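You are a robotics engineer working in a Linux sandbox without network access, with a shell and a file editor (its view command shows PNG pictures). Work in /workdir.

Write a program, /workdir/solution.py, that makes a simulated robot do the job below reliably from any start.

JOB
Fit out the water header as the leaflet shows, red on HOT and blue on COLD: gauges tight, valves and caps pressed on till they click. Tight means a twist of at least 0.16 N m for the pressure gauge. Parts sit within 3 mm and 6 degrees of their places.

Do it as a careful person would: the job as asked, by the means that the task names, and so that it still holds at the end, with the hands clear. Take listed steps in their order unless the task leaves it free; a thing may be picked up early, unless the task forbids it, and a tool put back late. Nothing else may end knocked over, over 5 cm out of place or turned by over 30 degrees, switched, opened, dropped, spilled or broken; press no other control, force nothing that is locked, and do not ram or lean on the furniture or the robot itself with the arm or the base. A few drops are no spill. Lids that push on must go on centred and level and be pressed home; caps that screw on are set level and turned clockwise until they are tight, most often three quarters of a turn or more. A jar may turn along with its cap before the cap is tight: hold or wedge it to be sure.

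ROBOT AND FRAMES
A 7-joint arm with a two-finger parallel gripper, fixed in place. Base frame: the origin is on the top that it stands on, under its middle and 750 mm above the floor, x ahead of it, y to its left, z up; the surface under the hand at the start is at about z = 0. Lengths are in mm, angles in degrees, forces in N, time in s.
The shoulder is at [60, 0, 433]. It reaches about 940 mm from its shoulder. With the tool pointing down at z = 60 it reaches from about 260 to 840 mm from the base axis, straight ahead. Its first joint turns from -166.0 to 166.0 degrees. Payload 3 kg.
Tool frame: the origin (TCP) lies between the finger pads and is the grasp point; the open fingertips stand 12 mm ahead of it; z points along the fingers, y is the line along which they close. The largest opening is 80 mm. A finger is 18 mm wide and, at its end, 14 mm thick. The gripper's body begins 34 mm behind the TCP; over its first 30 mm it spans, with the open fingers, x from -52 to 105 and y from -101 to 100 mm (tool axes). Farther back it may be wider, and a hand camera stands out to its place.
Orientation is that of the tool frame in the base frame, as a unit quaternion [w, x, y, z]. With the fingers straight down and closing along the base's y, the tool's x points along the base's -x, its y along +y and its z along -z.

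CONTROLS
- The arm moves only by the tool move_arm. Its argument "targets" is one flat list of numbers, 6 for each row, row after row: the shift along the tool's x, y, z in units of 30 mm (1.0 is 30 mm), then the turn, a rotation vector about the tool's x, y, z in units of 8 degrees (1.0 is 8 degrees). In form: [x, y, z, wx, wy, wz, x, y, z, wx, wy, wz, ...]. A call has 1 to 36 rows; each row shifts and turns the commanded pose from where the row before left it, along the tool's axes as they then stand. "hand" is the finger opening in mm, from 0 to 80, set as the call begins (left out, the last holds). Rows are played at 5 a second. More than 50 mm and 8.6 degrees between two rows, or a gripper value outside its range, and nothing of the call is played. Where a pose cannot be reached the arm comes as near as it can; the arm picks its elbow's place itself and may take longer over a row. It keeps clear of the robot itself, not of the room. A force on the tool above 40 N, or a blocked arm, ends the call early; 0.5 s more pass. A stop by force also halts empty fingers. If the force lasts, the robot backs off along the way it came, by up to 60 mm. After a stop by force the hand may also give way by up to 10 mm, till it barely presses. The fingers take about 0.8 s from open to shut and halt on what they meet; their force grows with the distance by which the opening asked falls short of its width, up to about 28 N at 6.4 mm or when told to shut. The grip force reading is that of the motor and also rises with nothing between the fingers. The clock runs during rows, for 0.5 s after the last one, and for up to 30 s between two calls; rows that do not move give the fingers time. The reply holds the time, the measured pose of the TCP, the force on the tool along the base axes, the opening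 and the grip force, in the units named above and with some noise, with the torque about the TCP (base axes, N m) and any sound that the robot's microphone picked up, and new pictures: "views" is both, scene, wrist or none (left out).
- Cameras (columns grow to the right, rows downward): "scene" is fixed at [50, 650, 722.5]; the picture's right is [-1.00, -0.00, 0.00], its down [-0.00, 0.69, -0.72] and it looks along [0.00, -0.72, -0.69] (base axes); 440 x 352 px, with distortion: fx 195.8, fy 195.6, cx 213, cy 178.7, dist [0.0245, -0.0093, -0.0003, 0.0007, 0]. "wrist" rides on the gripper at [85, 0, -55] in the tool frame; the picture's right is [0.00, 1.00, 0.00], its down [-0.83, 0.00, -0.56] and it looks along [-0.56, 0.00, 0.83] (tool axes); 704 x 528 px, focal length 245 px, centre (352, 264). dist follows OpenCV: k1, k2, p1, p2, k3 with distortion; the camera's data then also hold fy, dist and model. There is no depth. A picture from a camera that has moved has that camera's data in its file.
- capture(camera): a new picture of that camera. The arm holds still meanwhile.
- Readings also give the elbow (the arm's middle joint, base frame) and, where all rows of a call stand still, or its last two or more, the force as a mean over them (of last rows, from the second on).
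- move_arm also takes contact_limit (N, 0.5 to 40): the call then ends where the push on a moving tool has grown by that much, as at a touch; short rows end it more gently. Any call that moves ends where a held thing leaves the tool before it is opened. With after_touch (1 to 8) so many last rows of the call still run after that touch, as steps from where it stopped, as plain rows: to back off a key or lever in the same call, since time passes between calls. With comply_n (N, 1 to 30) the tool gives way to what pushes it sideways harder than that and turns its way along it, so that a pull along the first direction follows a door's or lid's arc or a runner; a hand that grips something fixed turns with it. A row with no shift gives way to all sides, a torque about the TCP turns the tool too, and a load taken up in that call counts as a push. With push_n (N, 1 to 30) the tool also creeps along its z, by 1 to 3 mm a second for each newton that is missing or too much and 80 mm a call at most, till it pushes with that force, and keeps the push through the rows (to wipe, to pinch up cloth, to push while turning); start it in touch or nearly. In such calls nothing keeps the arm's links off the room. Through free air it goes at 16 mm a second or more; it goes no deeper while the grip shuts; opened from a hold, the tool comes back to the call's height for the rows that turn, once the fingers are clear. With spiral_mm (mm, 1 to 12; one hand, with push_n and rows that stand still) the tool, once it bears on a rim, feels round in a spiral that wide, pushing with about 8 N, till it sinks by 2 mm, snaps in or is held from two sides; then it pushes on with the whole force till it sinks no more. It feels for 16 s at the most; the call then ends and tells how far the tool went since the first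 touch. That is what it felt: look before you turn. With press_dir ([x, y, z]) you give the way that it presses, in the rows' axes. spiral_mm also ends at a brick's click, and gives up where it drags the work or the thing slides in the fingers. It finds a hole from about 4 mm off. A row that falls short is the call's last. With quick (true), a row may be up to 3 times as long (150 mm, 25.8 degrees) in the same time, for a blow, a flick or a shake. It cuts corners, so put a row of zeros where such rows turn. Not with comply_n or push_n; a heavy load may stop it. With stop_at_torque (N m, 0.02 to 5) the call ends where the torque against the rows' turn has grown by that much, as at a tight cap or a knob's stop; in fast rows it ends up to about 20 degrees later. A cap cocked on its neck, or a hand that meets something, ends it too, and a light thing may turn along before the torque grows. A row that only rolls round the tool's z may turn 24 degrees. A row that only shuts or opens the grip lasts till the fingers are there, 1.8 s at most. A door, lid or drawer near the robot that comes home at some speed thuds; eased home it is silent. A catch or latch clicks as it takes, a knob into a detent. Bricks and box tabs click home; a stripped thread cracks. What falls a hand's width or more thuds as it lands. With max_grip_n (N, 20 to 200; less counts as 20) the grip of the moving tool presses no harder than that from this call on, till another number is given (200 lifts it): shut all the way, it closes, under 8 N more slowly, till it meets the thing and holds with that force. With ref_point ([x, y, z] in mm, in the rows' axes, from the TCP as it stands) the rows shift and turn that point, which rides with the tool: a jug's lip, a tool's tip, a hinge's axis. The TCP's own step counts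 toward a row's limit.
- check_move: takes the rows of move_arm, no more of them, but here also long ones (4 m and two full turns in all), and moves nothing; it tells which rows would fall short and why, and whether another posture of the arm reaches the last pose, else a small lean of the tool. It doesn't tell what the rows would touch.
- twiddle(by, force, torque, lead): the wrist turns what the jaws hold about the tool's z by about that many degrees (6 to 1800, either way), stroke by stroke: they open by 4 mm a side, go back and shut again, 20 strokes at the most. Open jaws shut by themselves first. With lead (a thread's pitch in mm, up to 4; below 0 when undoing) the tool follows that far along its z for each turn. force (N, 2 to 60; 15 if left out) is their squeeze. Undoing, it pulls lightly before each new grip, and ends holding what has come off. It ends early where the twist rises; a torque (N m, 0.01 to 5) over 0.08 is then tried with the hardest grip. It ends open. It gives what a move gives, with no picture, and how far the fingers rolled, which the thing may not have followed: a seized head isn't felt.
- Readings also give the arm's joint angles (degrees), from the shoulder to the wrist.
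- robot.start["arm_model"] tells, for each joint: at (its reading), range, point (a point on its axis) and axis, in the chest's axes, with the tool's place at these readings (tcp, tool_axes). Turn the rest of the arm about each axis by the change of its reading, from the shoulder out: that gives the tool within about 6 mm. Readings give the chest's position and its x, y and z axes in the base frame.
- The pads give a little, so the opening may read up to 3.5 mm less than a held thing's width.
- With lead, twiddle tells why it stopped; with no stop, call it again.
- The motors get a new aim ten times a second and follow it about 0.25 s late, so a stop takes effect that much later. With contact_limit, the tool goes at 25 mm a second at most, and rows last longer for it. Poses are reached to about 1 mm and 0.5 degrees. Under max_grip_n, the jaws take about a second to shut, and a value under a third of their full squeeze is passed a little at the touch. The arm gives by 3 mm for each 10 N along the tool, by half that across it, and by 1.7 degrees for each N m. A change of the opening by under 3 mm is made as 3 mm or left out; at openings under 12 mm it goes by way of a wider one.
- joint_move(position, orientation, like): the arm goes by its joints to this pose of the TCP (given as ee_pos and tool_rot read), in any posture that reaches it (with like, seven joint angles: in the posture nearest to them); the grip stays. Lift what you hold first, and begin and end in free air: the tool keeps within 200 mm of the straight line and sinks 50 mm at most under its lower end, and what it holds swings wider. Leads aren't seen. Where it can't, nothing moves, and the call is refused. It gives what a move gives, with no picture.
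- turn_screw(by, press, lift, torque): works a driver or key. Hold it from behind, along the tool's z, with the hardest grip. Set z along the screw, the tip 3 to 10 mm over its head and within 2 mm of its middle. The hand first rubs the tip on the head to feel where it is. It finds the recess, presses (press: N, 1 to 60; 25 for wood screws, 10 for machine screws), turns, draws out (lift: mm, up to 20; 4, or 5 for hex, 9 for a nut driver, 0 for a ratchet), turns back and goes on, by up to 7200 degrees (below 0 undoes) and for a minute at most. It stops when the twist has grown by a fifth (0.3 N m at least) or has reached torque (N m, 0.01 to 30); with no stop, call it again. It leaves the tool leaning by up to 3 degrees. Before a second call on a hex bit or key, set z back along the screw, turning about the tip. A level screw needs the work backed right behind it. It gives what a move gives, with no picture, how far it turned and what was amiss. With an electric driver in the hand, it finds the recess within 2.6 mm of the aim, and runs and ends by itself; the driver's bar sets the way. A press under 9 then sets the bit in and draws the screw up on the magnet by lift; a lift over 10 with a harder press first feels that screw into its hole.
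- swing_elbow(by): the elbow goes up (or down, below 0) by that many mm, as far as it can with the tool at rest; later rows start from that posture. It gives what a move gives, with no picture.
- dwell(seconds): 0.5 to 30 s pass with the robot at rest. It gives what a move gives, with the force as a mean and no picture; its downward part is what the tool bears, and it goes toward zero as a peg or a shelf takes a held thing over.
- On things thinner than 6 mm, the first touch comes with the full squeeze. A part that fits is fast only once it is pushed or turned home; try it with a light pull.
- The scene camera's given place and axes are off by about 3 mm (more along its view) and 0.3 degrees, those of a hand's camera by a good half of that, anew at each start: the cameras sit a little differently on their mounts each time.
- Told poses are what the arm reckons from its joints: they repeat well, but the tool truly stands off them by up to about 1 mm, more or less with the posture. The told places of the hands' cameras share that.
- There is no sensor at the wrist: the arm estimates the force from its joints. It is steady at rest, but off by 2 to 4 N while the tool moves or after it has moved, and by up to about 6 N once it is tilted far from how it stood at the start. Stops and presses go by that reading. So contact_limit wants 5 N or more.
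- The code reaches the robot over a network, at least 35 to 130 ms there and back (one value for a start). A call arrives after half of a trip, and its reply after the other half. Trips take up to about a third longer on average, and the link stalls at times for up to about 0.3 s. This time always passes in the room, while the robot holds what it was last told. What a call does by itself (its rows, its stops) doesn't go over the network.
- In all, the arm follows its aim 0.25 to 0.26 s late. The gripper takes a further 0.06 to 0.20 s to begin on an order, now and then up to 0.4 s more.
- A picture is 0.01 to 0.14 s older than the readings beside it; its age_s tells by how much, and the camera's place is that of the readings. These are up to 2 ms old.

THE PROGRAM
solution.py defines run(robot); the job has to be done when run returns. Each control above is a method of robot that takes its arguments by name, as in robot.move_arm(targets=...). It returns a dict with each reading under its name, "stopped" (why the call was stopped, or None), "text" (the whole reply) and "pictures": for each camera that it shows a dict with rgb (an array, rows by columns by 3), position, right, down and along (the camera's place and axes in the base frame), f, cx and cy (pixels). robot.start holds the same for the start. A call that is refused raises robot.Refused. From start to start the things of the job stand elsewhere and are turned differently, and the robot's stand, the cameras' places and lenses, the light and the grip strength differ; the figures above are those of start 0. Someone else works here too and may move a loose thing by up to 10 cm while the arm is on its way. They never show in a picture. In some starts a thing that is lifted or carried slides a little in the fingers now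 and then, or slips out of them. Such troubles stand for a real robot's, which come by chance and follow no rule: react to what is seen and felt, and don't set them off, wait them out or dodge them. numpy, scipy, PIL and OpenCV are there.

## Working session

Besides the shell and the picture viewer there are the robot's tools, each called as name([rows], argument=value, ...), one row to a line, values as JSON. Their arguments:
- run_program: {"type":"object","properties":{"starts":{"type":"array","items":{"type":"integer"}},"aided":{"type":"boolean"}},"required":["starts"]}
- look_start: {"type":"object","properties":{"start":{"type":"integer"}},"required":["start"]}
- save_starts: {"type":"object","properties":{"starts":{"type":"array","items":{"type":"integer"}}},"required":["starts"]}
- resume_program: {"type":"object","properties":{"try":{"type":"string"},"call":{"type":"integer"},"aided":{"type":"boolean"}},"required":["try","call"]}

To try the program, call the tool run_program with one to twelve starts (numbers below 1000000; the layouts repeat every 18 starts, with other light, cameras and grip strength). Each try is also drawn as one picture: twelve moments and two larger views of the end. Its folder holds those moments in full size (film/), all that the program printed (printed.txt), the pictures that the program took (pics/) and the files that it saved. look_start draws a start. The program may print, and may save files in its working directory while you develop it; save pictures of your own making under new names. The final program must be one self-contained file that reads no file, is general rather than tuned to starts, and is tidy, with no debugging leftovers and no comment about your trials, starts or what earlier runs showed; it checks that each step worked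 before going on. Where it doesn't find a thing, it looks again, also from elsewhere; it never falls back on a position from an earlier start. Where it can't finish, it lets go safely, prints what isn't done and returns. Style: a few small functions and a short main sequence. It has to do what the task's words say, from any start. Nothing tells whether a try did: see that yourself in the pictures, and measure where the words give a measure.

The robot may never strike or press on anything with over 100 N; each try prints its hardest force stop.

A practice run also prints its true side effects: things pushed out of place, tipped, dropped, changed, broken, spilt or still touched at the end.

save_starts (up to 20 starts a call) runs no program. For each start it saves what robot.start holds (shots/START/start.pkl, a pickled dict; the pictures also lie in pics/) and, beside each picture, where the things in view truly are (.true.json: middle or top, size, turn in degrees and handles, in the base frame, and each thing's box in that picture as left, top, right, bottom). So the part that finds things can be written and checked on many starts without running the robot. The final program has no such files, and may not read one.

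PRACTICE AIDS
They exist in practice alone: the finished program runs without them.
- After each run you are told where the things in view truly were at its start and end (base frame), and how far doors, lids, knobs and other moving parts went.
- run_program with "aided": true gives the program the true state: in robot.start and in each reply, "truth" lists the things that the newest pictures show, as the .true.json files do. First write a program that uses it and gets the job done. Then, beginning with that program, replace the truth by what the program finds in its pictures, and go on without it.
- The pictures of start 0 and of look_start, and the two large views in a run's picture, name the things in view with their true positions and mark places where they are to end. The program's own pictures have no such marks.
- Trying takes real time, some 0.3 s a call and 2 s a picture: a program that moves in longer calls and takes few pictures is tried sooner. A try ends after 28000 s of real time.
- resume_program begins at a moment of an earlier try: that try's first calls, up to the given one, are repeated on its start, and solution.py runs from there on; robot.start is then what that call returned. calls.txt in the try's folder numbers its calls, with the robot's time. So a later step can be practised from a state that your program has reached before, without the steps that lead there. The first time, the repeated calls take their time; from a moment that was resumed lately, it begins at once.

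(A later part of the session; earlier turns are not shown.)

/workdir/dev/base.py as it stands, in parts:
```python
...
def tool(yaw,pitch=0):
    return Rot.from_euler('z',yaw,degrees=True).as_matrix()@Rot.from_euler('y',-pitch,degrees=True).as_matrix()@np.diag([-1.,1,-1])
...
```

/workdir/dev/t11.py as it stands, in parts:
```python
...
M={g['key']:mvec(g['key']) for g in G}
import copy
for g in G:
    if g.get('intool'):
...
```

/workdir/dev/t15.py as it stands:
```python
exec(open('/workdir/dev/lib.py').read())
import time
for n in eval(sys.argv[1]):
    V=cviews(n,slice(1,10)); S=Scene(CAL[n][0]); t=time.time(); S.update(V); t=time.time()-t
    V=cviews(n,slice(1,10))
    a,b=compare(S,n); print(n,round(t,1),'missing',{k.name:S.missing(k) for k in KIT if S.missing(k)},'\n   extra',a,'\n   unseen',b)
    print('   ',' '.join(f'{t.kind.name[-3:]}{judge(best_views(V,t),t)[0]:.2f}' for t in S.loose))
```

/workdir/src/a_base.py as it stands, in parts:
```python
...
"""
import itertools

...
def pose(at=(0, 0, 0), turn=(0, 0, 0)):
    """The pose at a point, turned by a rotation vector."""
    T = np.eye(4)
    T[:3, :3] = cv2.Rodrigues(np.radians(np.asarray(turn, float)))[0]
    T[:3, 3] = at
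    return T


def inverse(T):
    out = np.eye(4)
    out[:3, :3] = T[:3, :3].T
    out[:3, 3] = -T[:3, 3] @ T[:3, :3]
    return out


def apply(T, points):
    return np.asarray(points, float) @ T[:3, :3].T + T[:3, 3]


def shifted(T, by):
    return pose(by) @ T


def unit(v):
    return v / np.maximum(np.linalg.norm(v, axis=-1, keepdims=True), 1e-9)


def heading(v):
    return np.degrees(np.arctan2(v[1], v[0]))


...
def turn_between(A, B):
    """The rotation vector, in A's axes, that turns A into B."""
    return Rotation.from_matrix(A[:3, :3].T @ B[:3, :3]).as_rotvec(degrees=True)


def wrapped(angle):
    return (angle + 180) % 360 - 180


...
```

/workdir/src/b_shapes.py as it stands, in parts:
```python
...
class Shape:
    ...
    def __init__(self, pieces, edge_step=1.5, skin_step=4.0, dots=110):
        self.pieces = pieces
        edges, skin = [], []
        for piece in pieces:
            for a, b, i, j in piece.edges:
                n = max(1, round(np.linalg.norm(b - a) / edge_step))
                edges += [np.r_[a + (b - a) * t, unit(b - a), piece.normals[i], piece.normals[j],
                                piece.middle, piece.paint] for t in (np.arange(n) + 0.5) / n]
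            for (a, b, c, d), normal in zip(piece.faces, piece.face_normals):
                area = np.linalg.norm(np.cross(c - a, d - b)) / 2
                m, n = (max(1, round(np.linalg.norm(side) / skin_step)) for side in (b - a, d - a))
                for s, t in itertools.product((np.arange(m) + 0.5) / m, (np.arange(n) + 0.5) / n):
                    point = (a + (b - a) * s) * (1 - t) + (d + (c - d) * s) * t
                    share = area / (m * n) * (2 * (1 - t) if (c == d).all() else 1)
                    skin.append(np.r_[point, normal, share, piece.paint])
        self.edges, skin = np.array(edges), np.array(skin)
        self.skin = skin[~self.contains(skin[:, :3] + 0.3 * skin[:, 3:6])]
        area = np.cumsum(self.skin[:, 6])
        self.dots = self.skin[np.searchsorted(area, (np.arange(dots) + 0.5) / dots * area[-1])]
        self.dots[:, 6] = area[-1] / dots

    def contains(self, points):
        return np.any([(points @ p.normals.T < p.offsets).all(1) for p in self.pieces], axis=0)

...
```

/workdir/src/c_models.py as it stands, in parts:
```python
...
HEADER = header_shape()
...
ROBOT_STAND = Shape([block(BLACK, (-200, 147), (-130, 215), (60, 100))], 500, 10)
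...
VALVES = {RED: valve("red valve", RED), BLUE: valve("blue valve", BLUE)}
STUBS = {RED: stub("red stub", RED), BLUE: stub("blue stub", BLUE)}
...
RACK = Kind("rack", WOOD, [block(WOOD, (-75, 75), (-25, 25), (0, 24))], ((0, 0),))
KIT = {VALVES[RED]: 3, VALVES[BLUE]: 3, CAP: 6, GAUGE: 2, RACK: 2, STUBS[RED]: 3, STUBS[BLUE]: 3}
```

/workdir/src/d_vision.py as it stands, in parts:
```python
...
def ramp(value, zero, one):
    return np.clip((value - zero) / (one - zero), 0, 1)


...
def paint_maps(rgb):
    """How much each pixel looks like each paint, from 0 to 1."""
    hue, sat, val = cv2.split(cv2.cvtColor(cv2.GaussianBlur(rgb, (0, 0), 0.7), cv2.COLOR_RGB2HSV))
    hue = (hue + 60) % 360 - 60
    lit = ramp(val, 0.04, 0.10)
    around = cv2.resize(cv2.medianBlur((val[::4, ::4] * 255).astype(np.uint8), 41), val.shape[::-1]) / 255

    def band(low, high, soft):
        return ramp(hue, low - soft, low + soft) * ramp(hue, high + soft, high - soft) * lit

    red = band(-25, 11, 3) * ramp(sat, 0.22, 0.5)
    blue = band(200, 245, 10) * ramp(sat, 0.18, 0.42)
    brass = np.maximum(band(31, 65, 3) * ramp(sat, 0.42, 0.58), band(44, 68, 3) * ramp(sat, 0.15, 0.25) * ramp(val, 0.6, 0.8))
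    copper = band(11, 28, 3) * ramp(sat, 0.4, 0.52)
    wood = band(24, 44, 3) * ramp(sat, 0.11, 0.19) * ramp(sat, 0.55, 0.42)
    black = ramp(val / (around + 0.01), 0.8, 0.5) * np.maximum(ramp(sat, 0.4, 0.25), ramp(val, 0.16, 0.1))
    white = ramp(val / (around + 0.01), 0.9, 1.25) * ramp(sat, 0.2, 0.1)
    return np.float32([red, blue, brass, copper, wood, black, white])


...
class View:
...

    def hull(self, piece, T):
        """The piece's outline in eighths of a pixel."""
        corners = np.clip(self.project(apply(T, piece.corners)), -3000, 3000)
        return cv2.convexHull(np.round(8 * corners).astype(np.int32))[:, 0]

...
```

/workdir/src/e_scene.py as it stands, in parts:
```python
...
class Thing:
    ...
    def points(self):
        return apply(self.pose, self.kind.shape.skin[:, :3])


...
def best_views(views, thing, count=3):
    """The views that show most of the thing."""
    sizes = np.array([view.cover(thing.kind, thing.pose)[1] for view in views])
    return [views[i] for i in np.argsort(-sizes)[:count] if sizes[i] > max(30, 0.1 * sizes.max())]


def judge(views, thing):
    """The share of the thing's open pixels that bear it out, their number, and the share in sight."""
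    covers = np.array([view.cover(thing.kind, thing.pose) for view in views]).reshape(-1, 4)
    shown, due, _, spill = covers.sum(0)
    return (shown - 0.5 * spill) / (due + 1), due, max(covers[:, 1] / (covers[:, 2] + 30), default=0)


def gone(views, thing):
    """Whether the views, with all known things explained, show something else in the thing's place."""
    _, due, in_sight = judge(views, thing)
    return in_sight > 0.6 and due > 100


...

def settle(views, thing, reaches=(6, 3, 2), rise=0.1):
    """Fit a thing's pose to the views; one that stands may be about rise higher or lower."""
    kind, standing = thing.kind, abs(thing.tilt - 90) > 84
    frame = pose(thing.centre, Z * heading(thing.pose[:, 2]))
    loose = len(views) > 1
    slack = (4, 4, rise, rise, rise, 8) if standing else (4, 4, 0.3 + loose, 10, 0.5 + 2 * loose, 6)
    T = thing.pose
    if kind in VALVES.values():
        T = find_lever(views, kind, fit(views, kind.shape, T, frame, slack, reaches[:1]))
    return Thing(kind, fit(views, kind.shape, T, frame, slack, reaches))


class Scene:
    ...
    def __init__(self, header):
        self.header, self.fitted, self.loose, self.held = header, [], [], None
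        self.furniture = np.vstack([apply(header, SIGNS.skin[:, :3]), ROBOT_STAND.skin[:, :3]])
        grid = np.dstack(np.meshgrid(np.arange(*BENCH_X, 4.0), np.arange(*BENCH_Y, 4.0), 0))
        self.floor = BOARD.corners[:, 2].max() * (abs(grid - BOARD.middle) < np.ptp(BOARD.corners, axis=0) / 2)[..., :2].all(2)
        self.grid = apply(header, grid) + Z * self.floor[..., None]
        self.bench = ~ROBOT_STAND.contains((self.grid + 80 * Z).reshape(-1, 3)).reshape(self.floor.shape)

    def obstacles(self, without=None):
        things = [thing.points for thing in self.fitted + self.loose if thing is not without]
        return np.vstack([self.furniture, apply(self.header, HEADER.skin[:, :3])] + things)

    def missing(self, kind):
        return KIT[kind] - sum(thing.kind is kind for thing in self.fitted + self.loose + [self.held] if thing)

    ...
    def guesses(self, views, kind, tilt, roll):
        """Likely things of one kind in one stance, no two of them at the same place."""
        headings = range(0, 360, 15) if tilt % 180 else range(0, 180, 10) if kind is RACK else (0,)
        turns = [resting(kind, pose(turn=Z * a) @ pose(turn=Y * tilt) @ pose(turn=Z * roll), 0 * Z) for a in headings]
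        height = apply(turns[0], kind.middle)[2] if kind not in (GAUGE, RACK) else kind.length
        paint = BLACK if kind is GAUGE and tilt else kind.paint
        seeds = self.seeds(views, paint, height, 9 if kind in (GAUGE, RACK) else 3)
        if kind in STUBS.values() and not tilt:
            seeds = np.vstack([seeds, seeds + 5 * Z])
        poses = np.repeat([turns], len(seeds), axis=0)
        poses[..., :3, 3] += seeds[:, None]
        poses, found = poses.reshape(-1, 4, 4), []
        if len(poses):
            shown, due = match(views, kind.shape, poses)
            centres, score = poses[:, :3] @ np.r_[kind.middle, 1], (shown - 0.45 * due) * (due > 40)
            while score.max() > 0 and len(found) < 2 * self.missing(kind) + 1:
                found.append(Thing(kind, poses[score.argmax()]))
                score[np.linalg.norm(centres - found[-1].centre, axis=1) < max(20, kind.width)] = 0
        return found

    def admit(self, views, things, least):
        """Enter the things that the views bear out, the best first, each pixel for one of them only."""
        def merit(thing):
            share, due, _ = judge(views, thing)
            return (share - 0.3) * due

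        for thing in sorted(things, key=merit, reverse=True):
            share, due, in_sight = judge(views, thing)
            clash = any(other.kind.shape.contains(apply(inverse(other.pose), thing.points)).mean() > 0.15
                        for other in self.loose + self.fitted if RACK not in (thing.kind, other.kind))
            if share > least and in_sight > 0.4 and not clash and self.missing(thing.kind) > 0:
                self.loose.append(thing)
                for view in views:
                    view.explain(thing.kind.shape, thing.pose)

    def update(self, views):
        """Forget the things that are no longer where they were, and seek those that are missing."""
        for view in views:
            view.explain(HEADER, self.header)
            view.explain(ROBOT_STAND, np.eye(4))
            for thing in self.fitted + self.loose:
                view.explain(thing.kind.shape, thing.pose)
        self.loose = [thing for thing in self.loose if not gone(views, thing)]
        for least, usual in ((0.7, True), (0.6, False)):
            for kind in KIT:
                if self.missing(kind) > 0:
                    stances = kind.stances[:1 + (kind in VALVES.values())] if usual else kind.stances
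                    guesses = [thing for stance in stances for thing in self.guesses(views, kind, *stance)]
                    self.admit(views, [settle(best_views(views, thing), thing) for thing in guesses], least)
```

View /workdir/view/a.png

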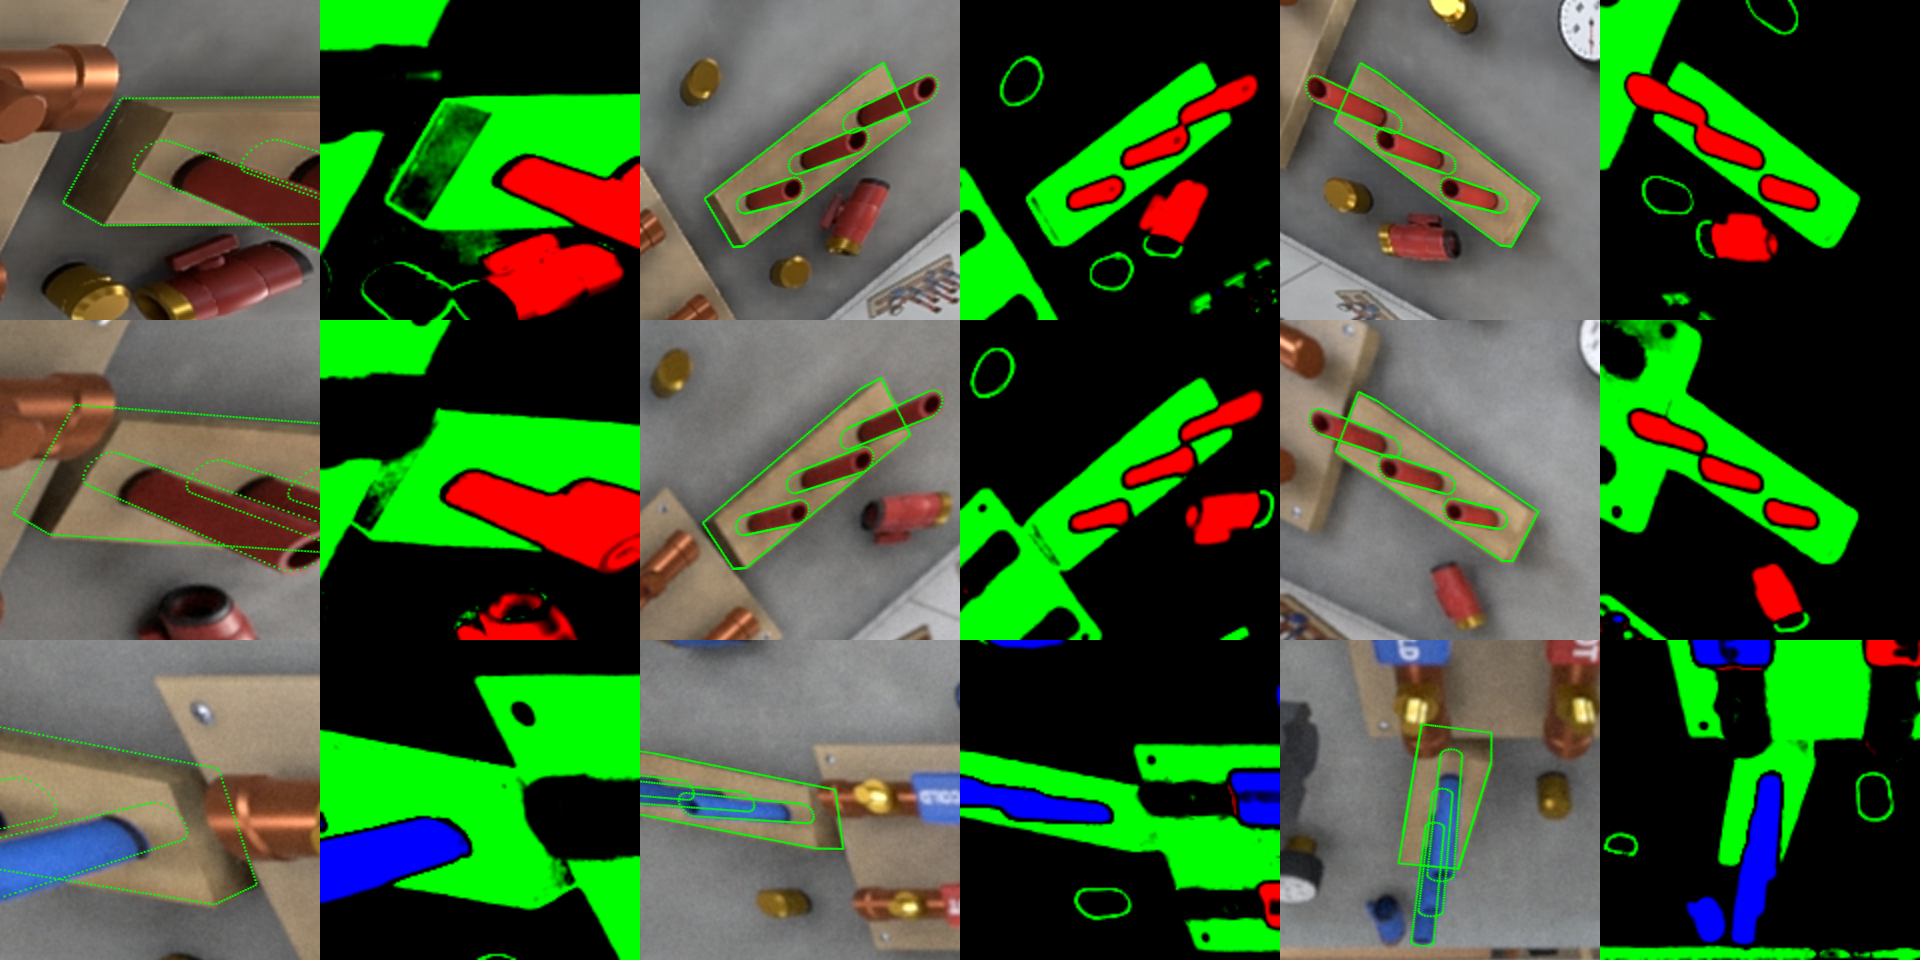

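```bash
cd /workdir; python3 - <<'E'
s=open('src/d_vision.py').read()
s=s.replace("ramp(sat, 0.11, 0.19) * ramp(sat, 0.55, 0.42)","ramp(sat, 0.11, 0.19) * ramp(sat, 0.62, 0.5)")
s=s.replace('''    def hull(self''','''    def colourless(self):
        """This view with all that is red or blue closed, since it may stand in front of what is sought."""
        view = copy.copy(self)
        view.open = self.open * (cv2.dilate(self.paints[RED] + self.paints[BLUE], np.ones((3, 3))) < 0.3)
        return view

    def hull(self''')
open('src/d_vision.py','w').write(s)
s=open('src/a_base.py').read().replace("import itertools","import copy\nimport itertools"); open('src/a_base.py','w').write(s)
s=open('src/e_scene.py').read()
s=s.replace('''        if kind in STUBS.values() and not tilt:
            seeds = np.vstack([seeds, seeds + 5 * Z])
''','')
a=s.index('    def admit')
s=s[:a]+'''    def admit(self, views, things, least):
        """Enter the things that the views bear out, the best first, each pixel for one of them only."""
        def merit(thing):
            share, due, _ = judge(views, thing)
            return (share - 0.3) * due

        for thing in sorted(things, key=merit, reverse=True):
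            share, _, in_sight = judge(views, thing)
            clash = any(other.kind.shape.contains(apply(inverse(other.pose), thing.points)).mean() > 0.3
                        for other in self.loose + self.fitted)
            if share > least and in_sight > 0.3 and not clash and self.missing(thing.kind) > 0:
                self.loose.append(thing)
                for view in views:
                    view.explain(thing.kind.shape, thing.pose)

    def seek(self, views, kind, usual):
        """Seek things of a kind: as they are laid out, or else in any stance."""
        if kind is RACK:
            views = [view.colourless() for view in views]
        if usual and kind in STUBS.values():
            found = [Thing(kind, rack.pose @ pose(hole)) for rack in self.loose if rack.kind is RACK for hole in HOLES]
        else:
            stances = kind.stances[:1 + (kind in VALVES.values())] if usual else kind.stances
            found = [settle(best_views(views, thing), thing) for stance in stances
                     for thing in self.guesses(views, kind, *stance)]
        self.admit(views, found, 0.65 if usual else 0.6)

    def explain(self, views):
        for view in views:
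            view.explain(HEADER, self.header)
            view.explain(ROBOT_STAND, np.eye(4))
            for thing in self.fitted + self.loose:
                view.explain(thing.kind.shape, thing.pose)

    def update(self, views):
        """Forget the things that are no longer where they were, and seek those that are missing."""
        self.explain(views)
        self.loose = [thing for thing in self.loose if not gone(views, thing)]
        for usual, kind in itertools.product((True, False), KIT):
            if self.missing(kind) > 0:
                self.seek(views, kind, usual)
                self.explain(views if kind is RACK else [])
'''
s=s.replace("reaches=(6, 3, 2), rise","reaches=(8, 4, 2), rise")
open('src/e_scene.py','w').write(s)
s=open('src/c_models.py').read()
s=s.replace("KIT = ","HOLES = ((-50, 0, 5), (0, 0, 5), (50, 0, 5))\nKIT = ")
open('src/c_models.py','w').write(s)
E
sed -i 's/slice(1,10)/slice(1,7)/g' dev/t15.py
export OMP_NUM_THREADS=1; python3 dev/t15.py 'range(0,9)' > /tmp/o1 2>&1 & python3 dev/t15.py 'range(9,18)' > /tmp/o2 2>&1; wait; cat /tmp/o1 /tmp/o2 | grep -v '\[\]' | grep -v lve0
```

```text
0 7.0 missing {} 
1 6.5 missing {} 
2 5.7 missing {} 
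3 5.2 missing {} 
   unseen [('test cap', [-128.0, 371.0, 14.0])]
4 7.2 missing {'gauge': 1, 'blue stub': 2} 
   unseen [('blue pipe stub', [793.0, -109.0, 45.0]), ('blue pipe stub', [833.0, -139.0, 45.0])]
5 7.8 missing {} 
6 9.5 missing {'blue stub': 2} 
   unseen [('blue pipe stub', [682.0, -56.0, 45.0]), ('blue pipe stub', [711.0, -96.0, 45.0])]
7 10.5 missing {'cap': 1, 'blue stub': 2} 
   extra ['cap [ 494. -621.   14.] tilt 0 (near test cap 3.5)', 'rack [ 394. -550.   12.] tilt 0 (near blue pipe stub 21.3)'] 
   unseen [('blue pipe stub', [399.0, -529.0, 45.0]), ('blue pipe stub', [388.0, -577.0, 45.0]), ('test cap', [495.0, -624.0, 14.0])]
8 6.8 missing {} 
9 10.0 missing {'blue stub': 3} 
   unseen [('blue pipe stub', [407.0, -478.0, 45.0]), ('blue pipe stub', [397.0, -527.0, 45.0]), ('blue pipe stub', [388.0, -576.0, 45.0])]
10 5.6 missing {} 
11 6.9 missing {'blue stub': 3} 
   unseen [('blue pipe stub', [710.0, -23.0, 45.0]), ('blue pipe stub', [750.0, -52.0, 45.0]), ('blue pipe stub', [791.0, -82.0, 45.0])]
12 6.2 missing {} 
13 9.3 missing {'cap': 1, 'blue stub': 2} 
   unseen [('blue pipe stub', [772.0, -172.0, 45.0]), ('blue pipe stub', [806.0, -209.0, 45.0])]
14 10.2 missing {'blue stub': 3} 
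   unseen [('blue pipe stub', [734.0, -3.0, 45.0]), ('blue pipe stub', [768.0, -39.0, 45.0]), ('blue pipe stub', [802.0, -76.0, 45.0])]
15 10.4 missing {} 
16 8.4 missing {} 
17 7.4 missing {'blue stub': 2} 
   extra ['blue stub [ 453. -556.   40.] tilt 0 (near blue pipe stub 24.3)'] 
   unseen [('blue pipe stub', [447.0, -531.0, 45.0]), ('blue pipe stub', [463.0, -578.0, 45.0]), ('blue pipe stub', [480.0, -626.0, 45.0])]
```

```bash
cd /workdir; python3 - <<'E'
s=open('src/b_shapes.py').read()
s=s.replace("""        area = np.cumsum(""","""        self.points = np.vstack([self.skin[:, :3]] + [piece.corners for piece in pieces])
        area = np.cumsum(""")
open('src/b_shapes.py','w').write(s)
s=open('src/e_scene.py').read()
s=s.replace("self.kind.shape.skin[:, :3]","self.kind.shape.points").replace("SIGNS.skin[:, :3]","SIGNS.points").replace("ROBOT_STAND.skin[:, :3]","ROBOT_STAND.points").replace("HEADER.skin[:, :3]","HEADER.points")
open('src/e_scene.py','w').write(s)
s=open('src/a_base.py').read()
s=s.replace('''def wrapped''','''def spaced(path, step, turn=8.0):
    """The path with poses put in, so that none is more than a step or a turn from the one before."""
    out = [path[0]]
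    for A, B in zip(path, path[1:]):
        shift, swing = B[:3, 3] - A[:3, 3], turn_between(A, B)
        n = int(max(np.linalg.norm(shift) / step, np.linalg.norm(swing) / turn)) + 1
        out += [shifted(A @ pose(turn=swing * t), shift * t) for t in np.arange(1, n + 1) / n]
    return out


def wrapped''')
open('src/a_base.py','w').write(s)
E
cat > src/f_arm.py <<'E'


# ---------------------------------------------------------------- the arm

class Trouble(Exception):
    """A step did not go as it should."""


class Chain:
    """The arm's kinematics, for many postures at once."""

    def __init__(self, start):
        model, chest = start["arm_model"], pose(start["chest position"])
        chest[:3, :3] = np.transpose(start["chest axes"])
        self.zero, (self.low, self.high) = np.array(model["at"]), np.transpose(model["range"])
        self.points, self.axes = apply(chest, model["point"]), unit(model["axis"] @ chest[:3, :3].T)
        self.tool = pose(model["tcp"])
        self.tool[:3, :3] = Rotation.from_matrix(np.transpose(model["tool_axes"])).as_matrix()
        self.tool, self.shoulder = chest @ self.tool, self.points[0] * [1, 1, 0]

    def forward(self, joints):
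        """The tool's poses, and the joints' points and axes."""
        T, points, axes = np.tile(np.eye(4), (len(joints), 1, 1)), [], []
        for point, axis, angles in zip(self.points, self.axes, np.radians(joints - self.zero).T):
            points.append(T[:, :3, :3] @ point + T[:, :3, 3])
            axes.append(T[:, :3, :3] @ axis)
            link = np.tile(np.eye(4), (len(joints), 1, 1))
            link[:, :3, :3] = Rotation.from_rotvec(angles[:, None] * axis).as_matrix()
            link[:, :3, 3] = point - link[:, :3, :3] @ point
            T = T @ link
        return T @ self.tool, np.stack(points, 1), np.stack(axes, 1)

    def solve(self, goals, like=None):
        """Postures for tool poses, and the degrees that each has to spare (below 0: out of reach)."""
        goals = np.array(goals)
        bearings = heading((goals[:, :3, 3] - 200 * goals[:, :3, 2] - self.shoulder).T)
        joints = np.tile([0, 20, 0, 120, 0, 40, 0.0] if like is None else like, (len(goals), 1))
        if like is None:
            joints[:, 0], joints[:, 6] = bearings, wrapped(bearings - heading(-goals[:, :3, 0].T))
        for turn in range(30):
            tools, points, axes = self.forward(joints)
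            swing = Rotation.from_matrix(goals[:, :3, :3] @ tools[:, :3, :3].transpose(0, 2, 1)).as_rotvec()
            miss = np.c_[(goals - tools)[:, :3, 3] / 300, swing]
            J = np.dstack([np.cross(axes, tools[:, None, :3, 3] - points) / 300, axes]).transpose(0, 2, 1)
            drift = -np.radians(joints) * [0, 0, 0.5, 0, 0.05, 0, 0] * (turn < 24)
            rest = miss - (J @ drift[..., None])[..., 0]
            step = drift + (J.transpose(0, 2, 1) @ np.linalg.solve(
                J @ J.transpose(0, 2, 1) + 1e-3 * np.eye(6), rest[..., None]))[..., 0]
            joints += np.degrees(step / np.maximum(1, 2 * abs(step).max(1, keepdims=True)))
        joints[:, 6] = wrapped(joints[:, 6] + 45) - 45
        spare = np.minimum(joints - self.low, self.high - joints)
        spare[:, 3] = np.minimum(spare[:, 3], joints[:, 3] - STRAIGHT_ELBOW)
        return joints, np.where(np.linalg.norm(miss, axis=1) < 0.003, spare.min(1), -99)


STRAIGHT_ELBOW = 32


class Arm:
    """The robot's controls in terms of poses; aim is the pose that it was last told."""

    def __init__(self, robot):
        self.robot, self.chain, self.readings = robot, Chain(robot.start), dict(robot.start)
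        self.aim = self.pose

    @property
    def pose(self):
        T = pose(self.readings["ee_pos"])
        T[:3, :3] = Rotation.from_quat(np.roll(self.readings["tool_rot"], -1)).as_matrix()
        return T

    @property
    def joints(self):
        return np.array(self.readings["joint angles"], float)

    @property
    def gap(self):
        return self.readings["finger_gap"]

    def call(self, control, aim=None, **options):
        reply = getattr(self.robot, control)(**options)
        self.readings.update(reply)
        self.aim = self.aim if aim is None else aim
        if np.linalg.norm((self.aim - self.pose)[:3, 3]) > 2 or np.linalg.norm(turn_between(self.aim, self.pose)) > 1:
            self.aim = self.pose
        return reply

    def follow(self, path, step=45.0, **options):
        """Move through the poses; returns the last reply, which tells of a stop."""
        path = spaced([self.aim, *path], step)
        path.append(path[-1])
        rows = [np.r_[apply(inverse(A), B[:3, 3]) / 30, turn_between(A, B) / 8] for A, B in zip(path, path[1:])]
        for first in range(0, len(rows), 36):
            last = min(first + 36, len(rows))
            reply = self.call("move_arm", path[last], targets=np.ravel(rows[first:last]).tolist(), **options)
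            if reply["stopped"]:
                break
        return reply

    def move(self, *path, **options):
        """A move through free air."""
        stopped = self.follow(path, **options)["stopped"]
        if stopped:
            raise Trouble(f"a move was stopped: {stopped}")
        if np.linalg.norm((path[-1] - self.pose)[:3, 3]) > 5 or np.linalg.norm(turn_between(path[-1], self.pose)) > 3:
            raise Trouble("a move fell short")

    def grip(self, opening):
        self.call("move_arm", targets=[0.0] * 6, hand=float(opening))
        return self.gap
E
grep -h "^go\|^move" runs/00[567]_start1/printed.txt | cut -c1-220 | sed -n 1,60p | awk 'NR%4==0'; cat runs/006_start1/printed.txt | head -c 1500
```

```text
go [ 400. -330.  250.] err [-0.1 -0.4 -0.2] ang 0.32 F [-0.6, 0.7, 1.4] gap 80.0 j [10.3, 9.8, -53.1, 142.0, 14.7, 33.1, -15.0] None
go [ 400. -400.  450.] err [ 0.   0.4 -0.1] ang 0.28 F [1.7, 1.7, 0.9] gap 40.2 j [9.8, -9.1, -57.2, 121.3, -8.4, 63.7, -43.2] None
go [ 330. -430.   85.] err [ 0.4 -0.4 -0.9] ang 0.05 F [-1.0, 1.8, 0.0] gap 30.0 j [-31.3, 38.5, -20.8, 128.5, 41.4, 19.6, -37.5] None
go [ 330. -430.   85.] err [-0.6  0.2 -0.1] ang 0.3 F [-1.1, 0.8, 0.7] gap 30.0 j [-61.5, 38.2, 13.0, 130.1, 68.3, -7.9, -71.5] None
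go [ 330. -430.   85.] err [-0.1 -0.2  0.1] ang 0.34 F [-2.6, -0.9, -0.7] gap 30.0 j [-90.6, 48.8, 38.2, 136.5, 41.4, -31.0, -60.7] None
go [ 330. -430.   85.] err [ 0.  -0.5 42.2] ang 7.67 F [0.5, -0.2, 0.5] gap 30.0 j [-73.7, 36.5, 13.5, 145.9, -0.1, -32.9, -14.6] None
go [ 290. -380.   85.] err [  6.5 -10.4 119.1] ang 9.13 F [0.3, 0.8, 3.4] gap 30.0 j [-69.1, 28.2, 12.5, 115.0, -9.3, 77.0, -0.7] None
go [ 290. -380.   85.] err [  7.8 -11.4 119.8] ang 9.14 F [0.4, 1.3, 2.5] gap 30.0 j [-65.6, 38.2, 10.4, 101.1, -9.6, 95.6, -0.5] None
go [ 290. -380.   85.] err [  8.1 -11.3 118.5] ang 9.19 F [1.5, 1.0, 3.5] gap 30.0 j [-63.4, 49.5, 9.3, 86.9, -9.8, 113.6, -0.5] None
go [ 290. -380.   85.] err [  6.7  -9.9 118.5] ang 9.02 F [0.2, 1.9, 1.9] gap 30.0 j [-61.2, 60.9, 7.8, 72.9, -10.3, 130.9, -1.3] None
go err [-1.2  0.9 -0.5] 0.27 t 5.2 p [298.8, -399.1, 149.5] F [-1.1, -0.6, 1.4] T [0.0, -0.04, 0.07] gap 30.0 0.1 j [ -23   25  -30  141   35   21 -114]  {}
go err [ 0.5 -0.2 -0.1] 0.37 t 10.0 p [300.8, -400.0, 149.2] F [-0.2, 0.1, 1.4] T [0.18, -0.01, 0.1] gap 30.0 0.0 j [ -23   25  -30  141   34   21 -114]  {}
go err [-0.5  0.3 -0.1] 0.42 t 13.3 p [299.6, -400.7, 150.0] F [-0.1, -1.2, 2.3] T [0.09, 0.13, -0.01] gap 30.0 0.0 j [ -22   25  -31  141   37   21 -116]  {}
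go err [-0.7  0.8  0.2] 0.30 t 22.8 p [299.3, -419.2, 110.2] F [-1.9, 1.0, 1.4] T [-0.09, 0.09, 0.01] gap 30.0 0.0 j [ -56   33  -12  128   65   47 -154]  {}
go err [0.4 1.5 0. ] 0.47 t 31.3 p [300.4, -418.5, 110.0] F [-1.2, 1.6, 1.5] T [-0.06, -0.11, -0.06] gap 30.0 0.1 j [ -61   35  -10  125   66   56 -157]  {}
go err [0.  0.  0.1] 0.16 t 2.5 p [450.0, 0.0, 250.1] F [-0.8, 0.6, 2.0] T [-0.09, -0.01, -0.03] gap 30.0 0.0 j [ 24  -7 -25 158  -6  28   4]  {}
go err [-1.2  0.9 -0.5] 0.27 t 5.2 p [298.8, -399.1, 149.5] F [-1.1, -0.6, 1.4] T [0.0, -0.04, 0.07] gap 30.0 0.1 j [ -23   25  -30  141   35   21 -114]  {}
go err [ 0.4 -0.4  0.3] 0.40 t 6.0 p [300.4, -400.4, 150.3] F [-1.7, -0.4, 1.1] T [-0.03, -0.14, 0.01] gap 30.0 0.0 j [ -24   25  -30  140   35   22 -114]  {}
go err [-0.3  0.3  0.5] 0.35 t 6.8 p [299.7, -399.7, 150.5] F [-1.4, -0.2, 1.2] T [0.08, -0.05, 0.07] gap 30.0 0.0 j [ -24   24  -30  141   35   21 -115]  {}
go err [-0.2  0.2 -0.8] 0.23 t 7.6 p [299.8, -399.8, 149.2] F [-1.0, 0.3, 1.7] T [0.08, -0.16, 0.13] gap 30.0 0.1 j [ -24   24  -29  141   35   21 -115]  {}
dwell t 9.2 p [299.8, -399.8, 149.3] F [-0.8, 0.1, 1.6] T [0.09, -0.12, 0.14] gap 30.0 0.0 j [ -24   24  -29  141   35   21 -115]  {'mean force': [-0.93, 0.06, 1.75]}
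go err [ 0.5 -0.2 -0.1] 0.37 t 10.0 p [300.8, -400.0, 149.2] F [-0.2, 0.1, 1.4] T [0.18, -0.01, 0.1] gap 30.0 0.0 j [ -23   25  -30  141   34   21 -114]  {}
go err [ 0.1 -0.3 -0.1] 0.33 t 10.8 p [300.9, -399.8, 149.1] F [-0.2, -1.3, 1.0] T [0.15, -0.13, 0.14] gap 30.0 0.0 j [ -24   25  -29  140   35   21 -114]  {}
go err [ 0.  -0.3  0.9] 0.33 t 11.6 p [300.9, -400.1, 150.5] F [0.1, -0.9, 0.7] T [0.11, -0.04, 0.08] gap 30.0 0.0 j [ -24   24  -30  141   35   22 -114]  {}
go err [ 0.2  0.1 -0.4] 0.38 t 12.4 p [300.1, -400.0, 150.1] F [-0.1, -1.7, 1.4] T
```

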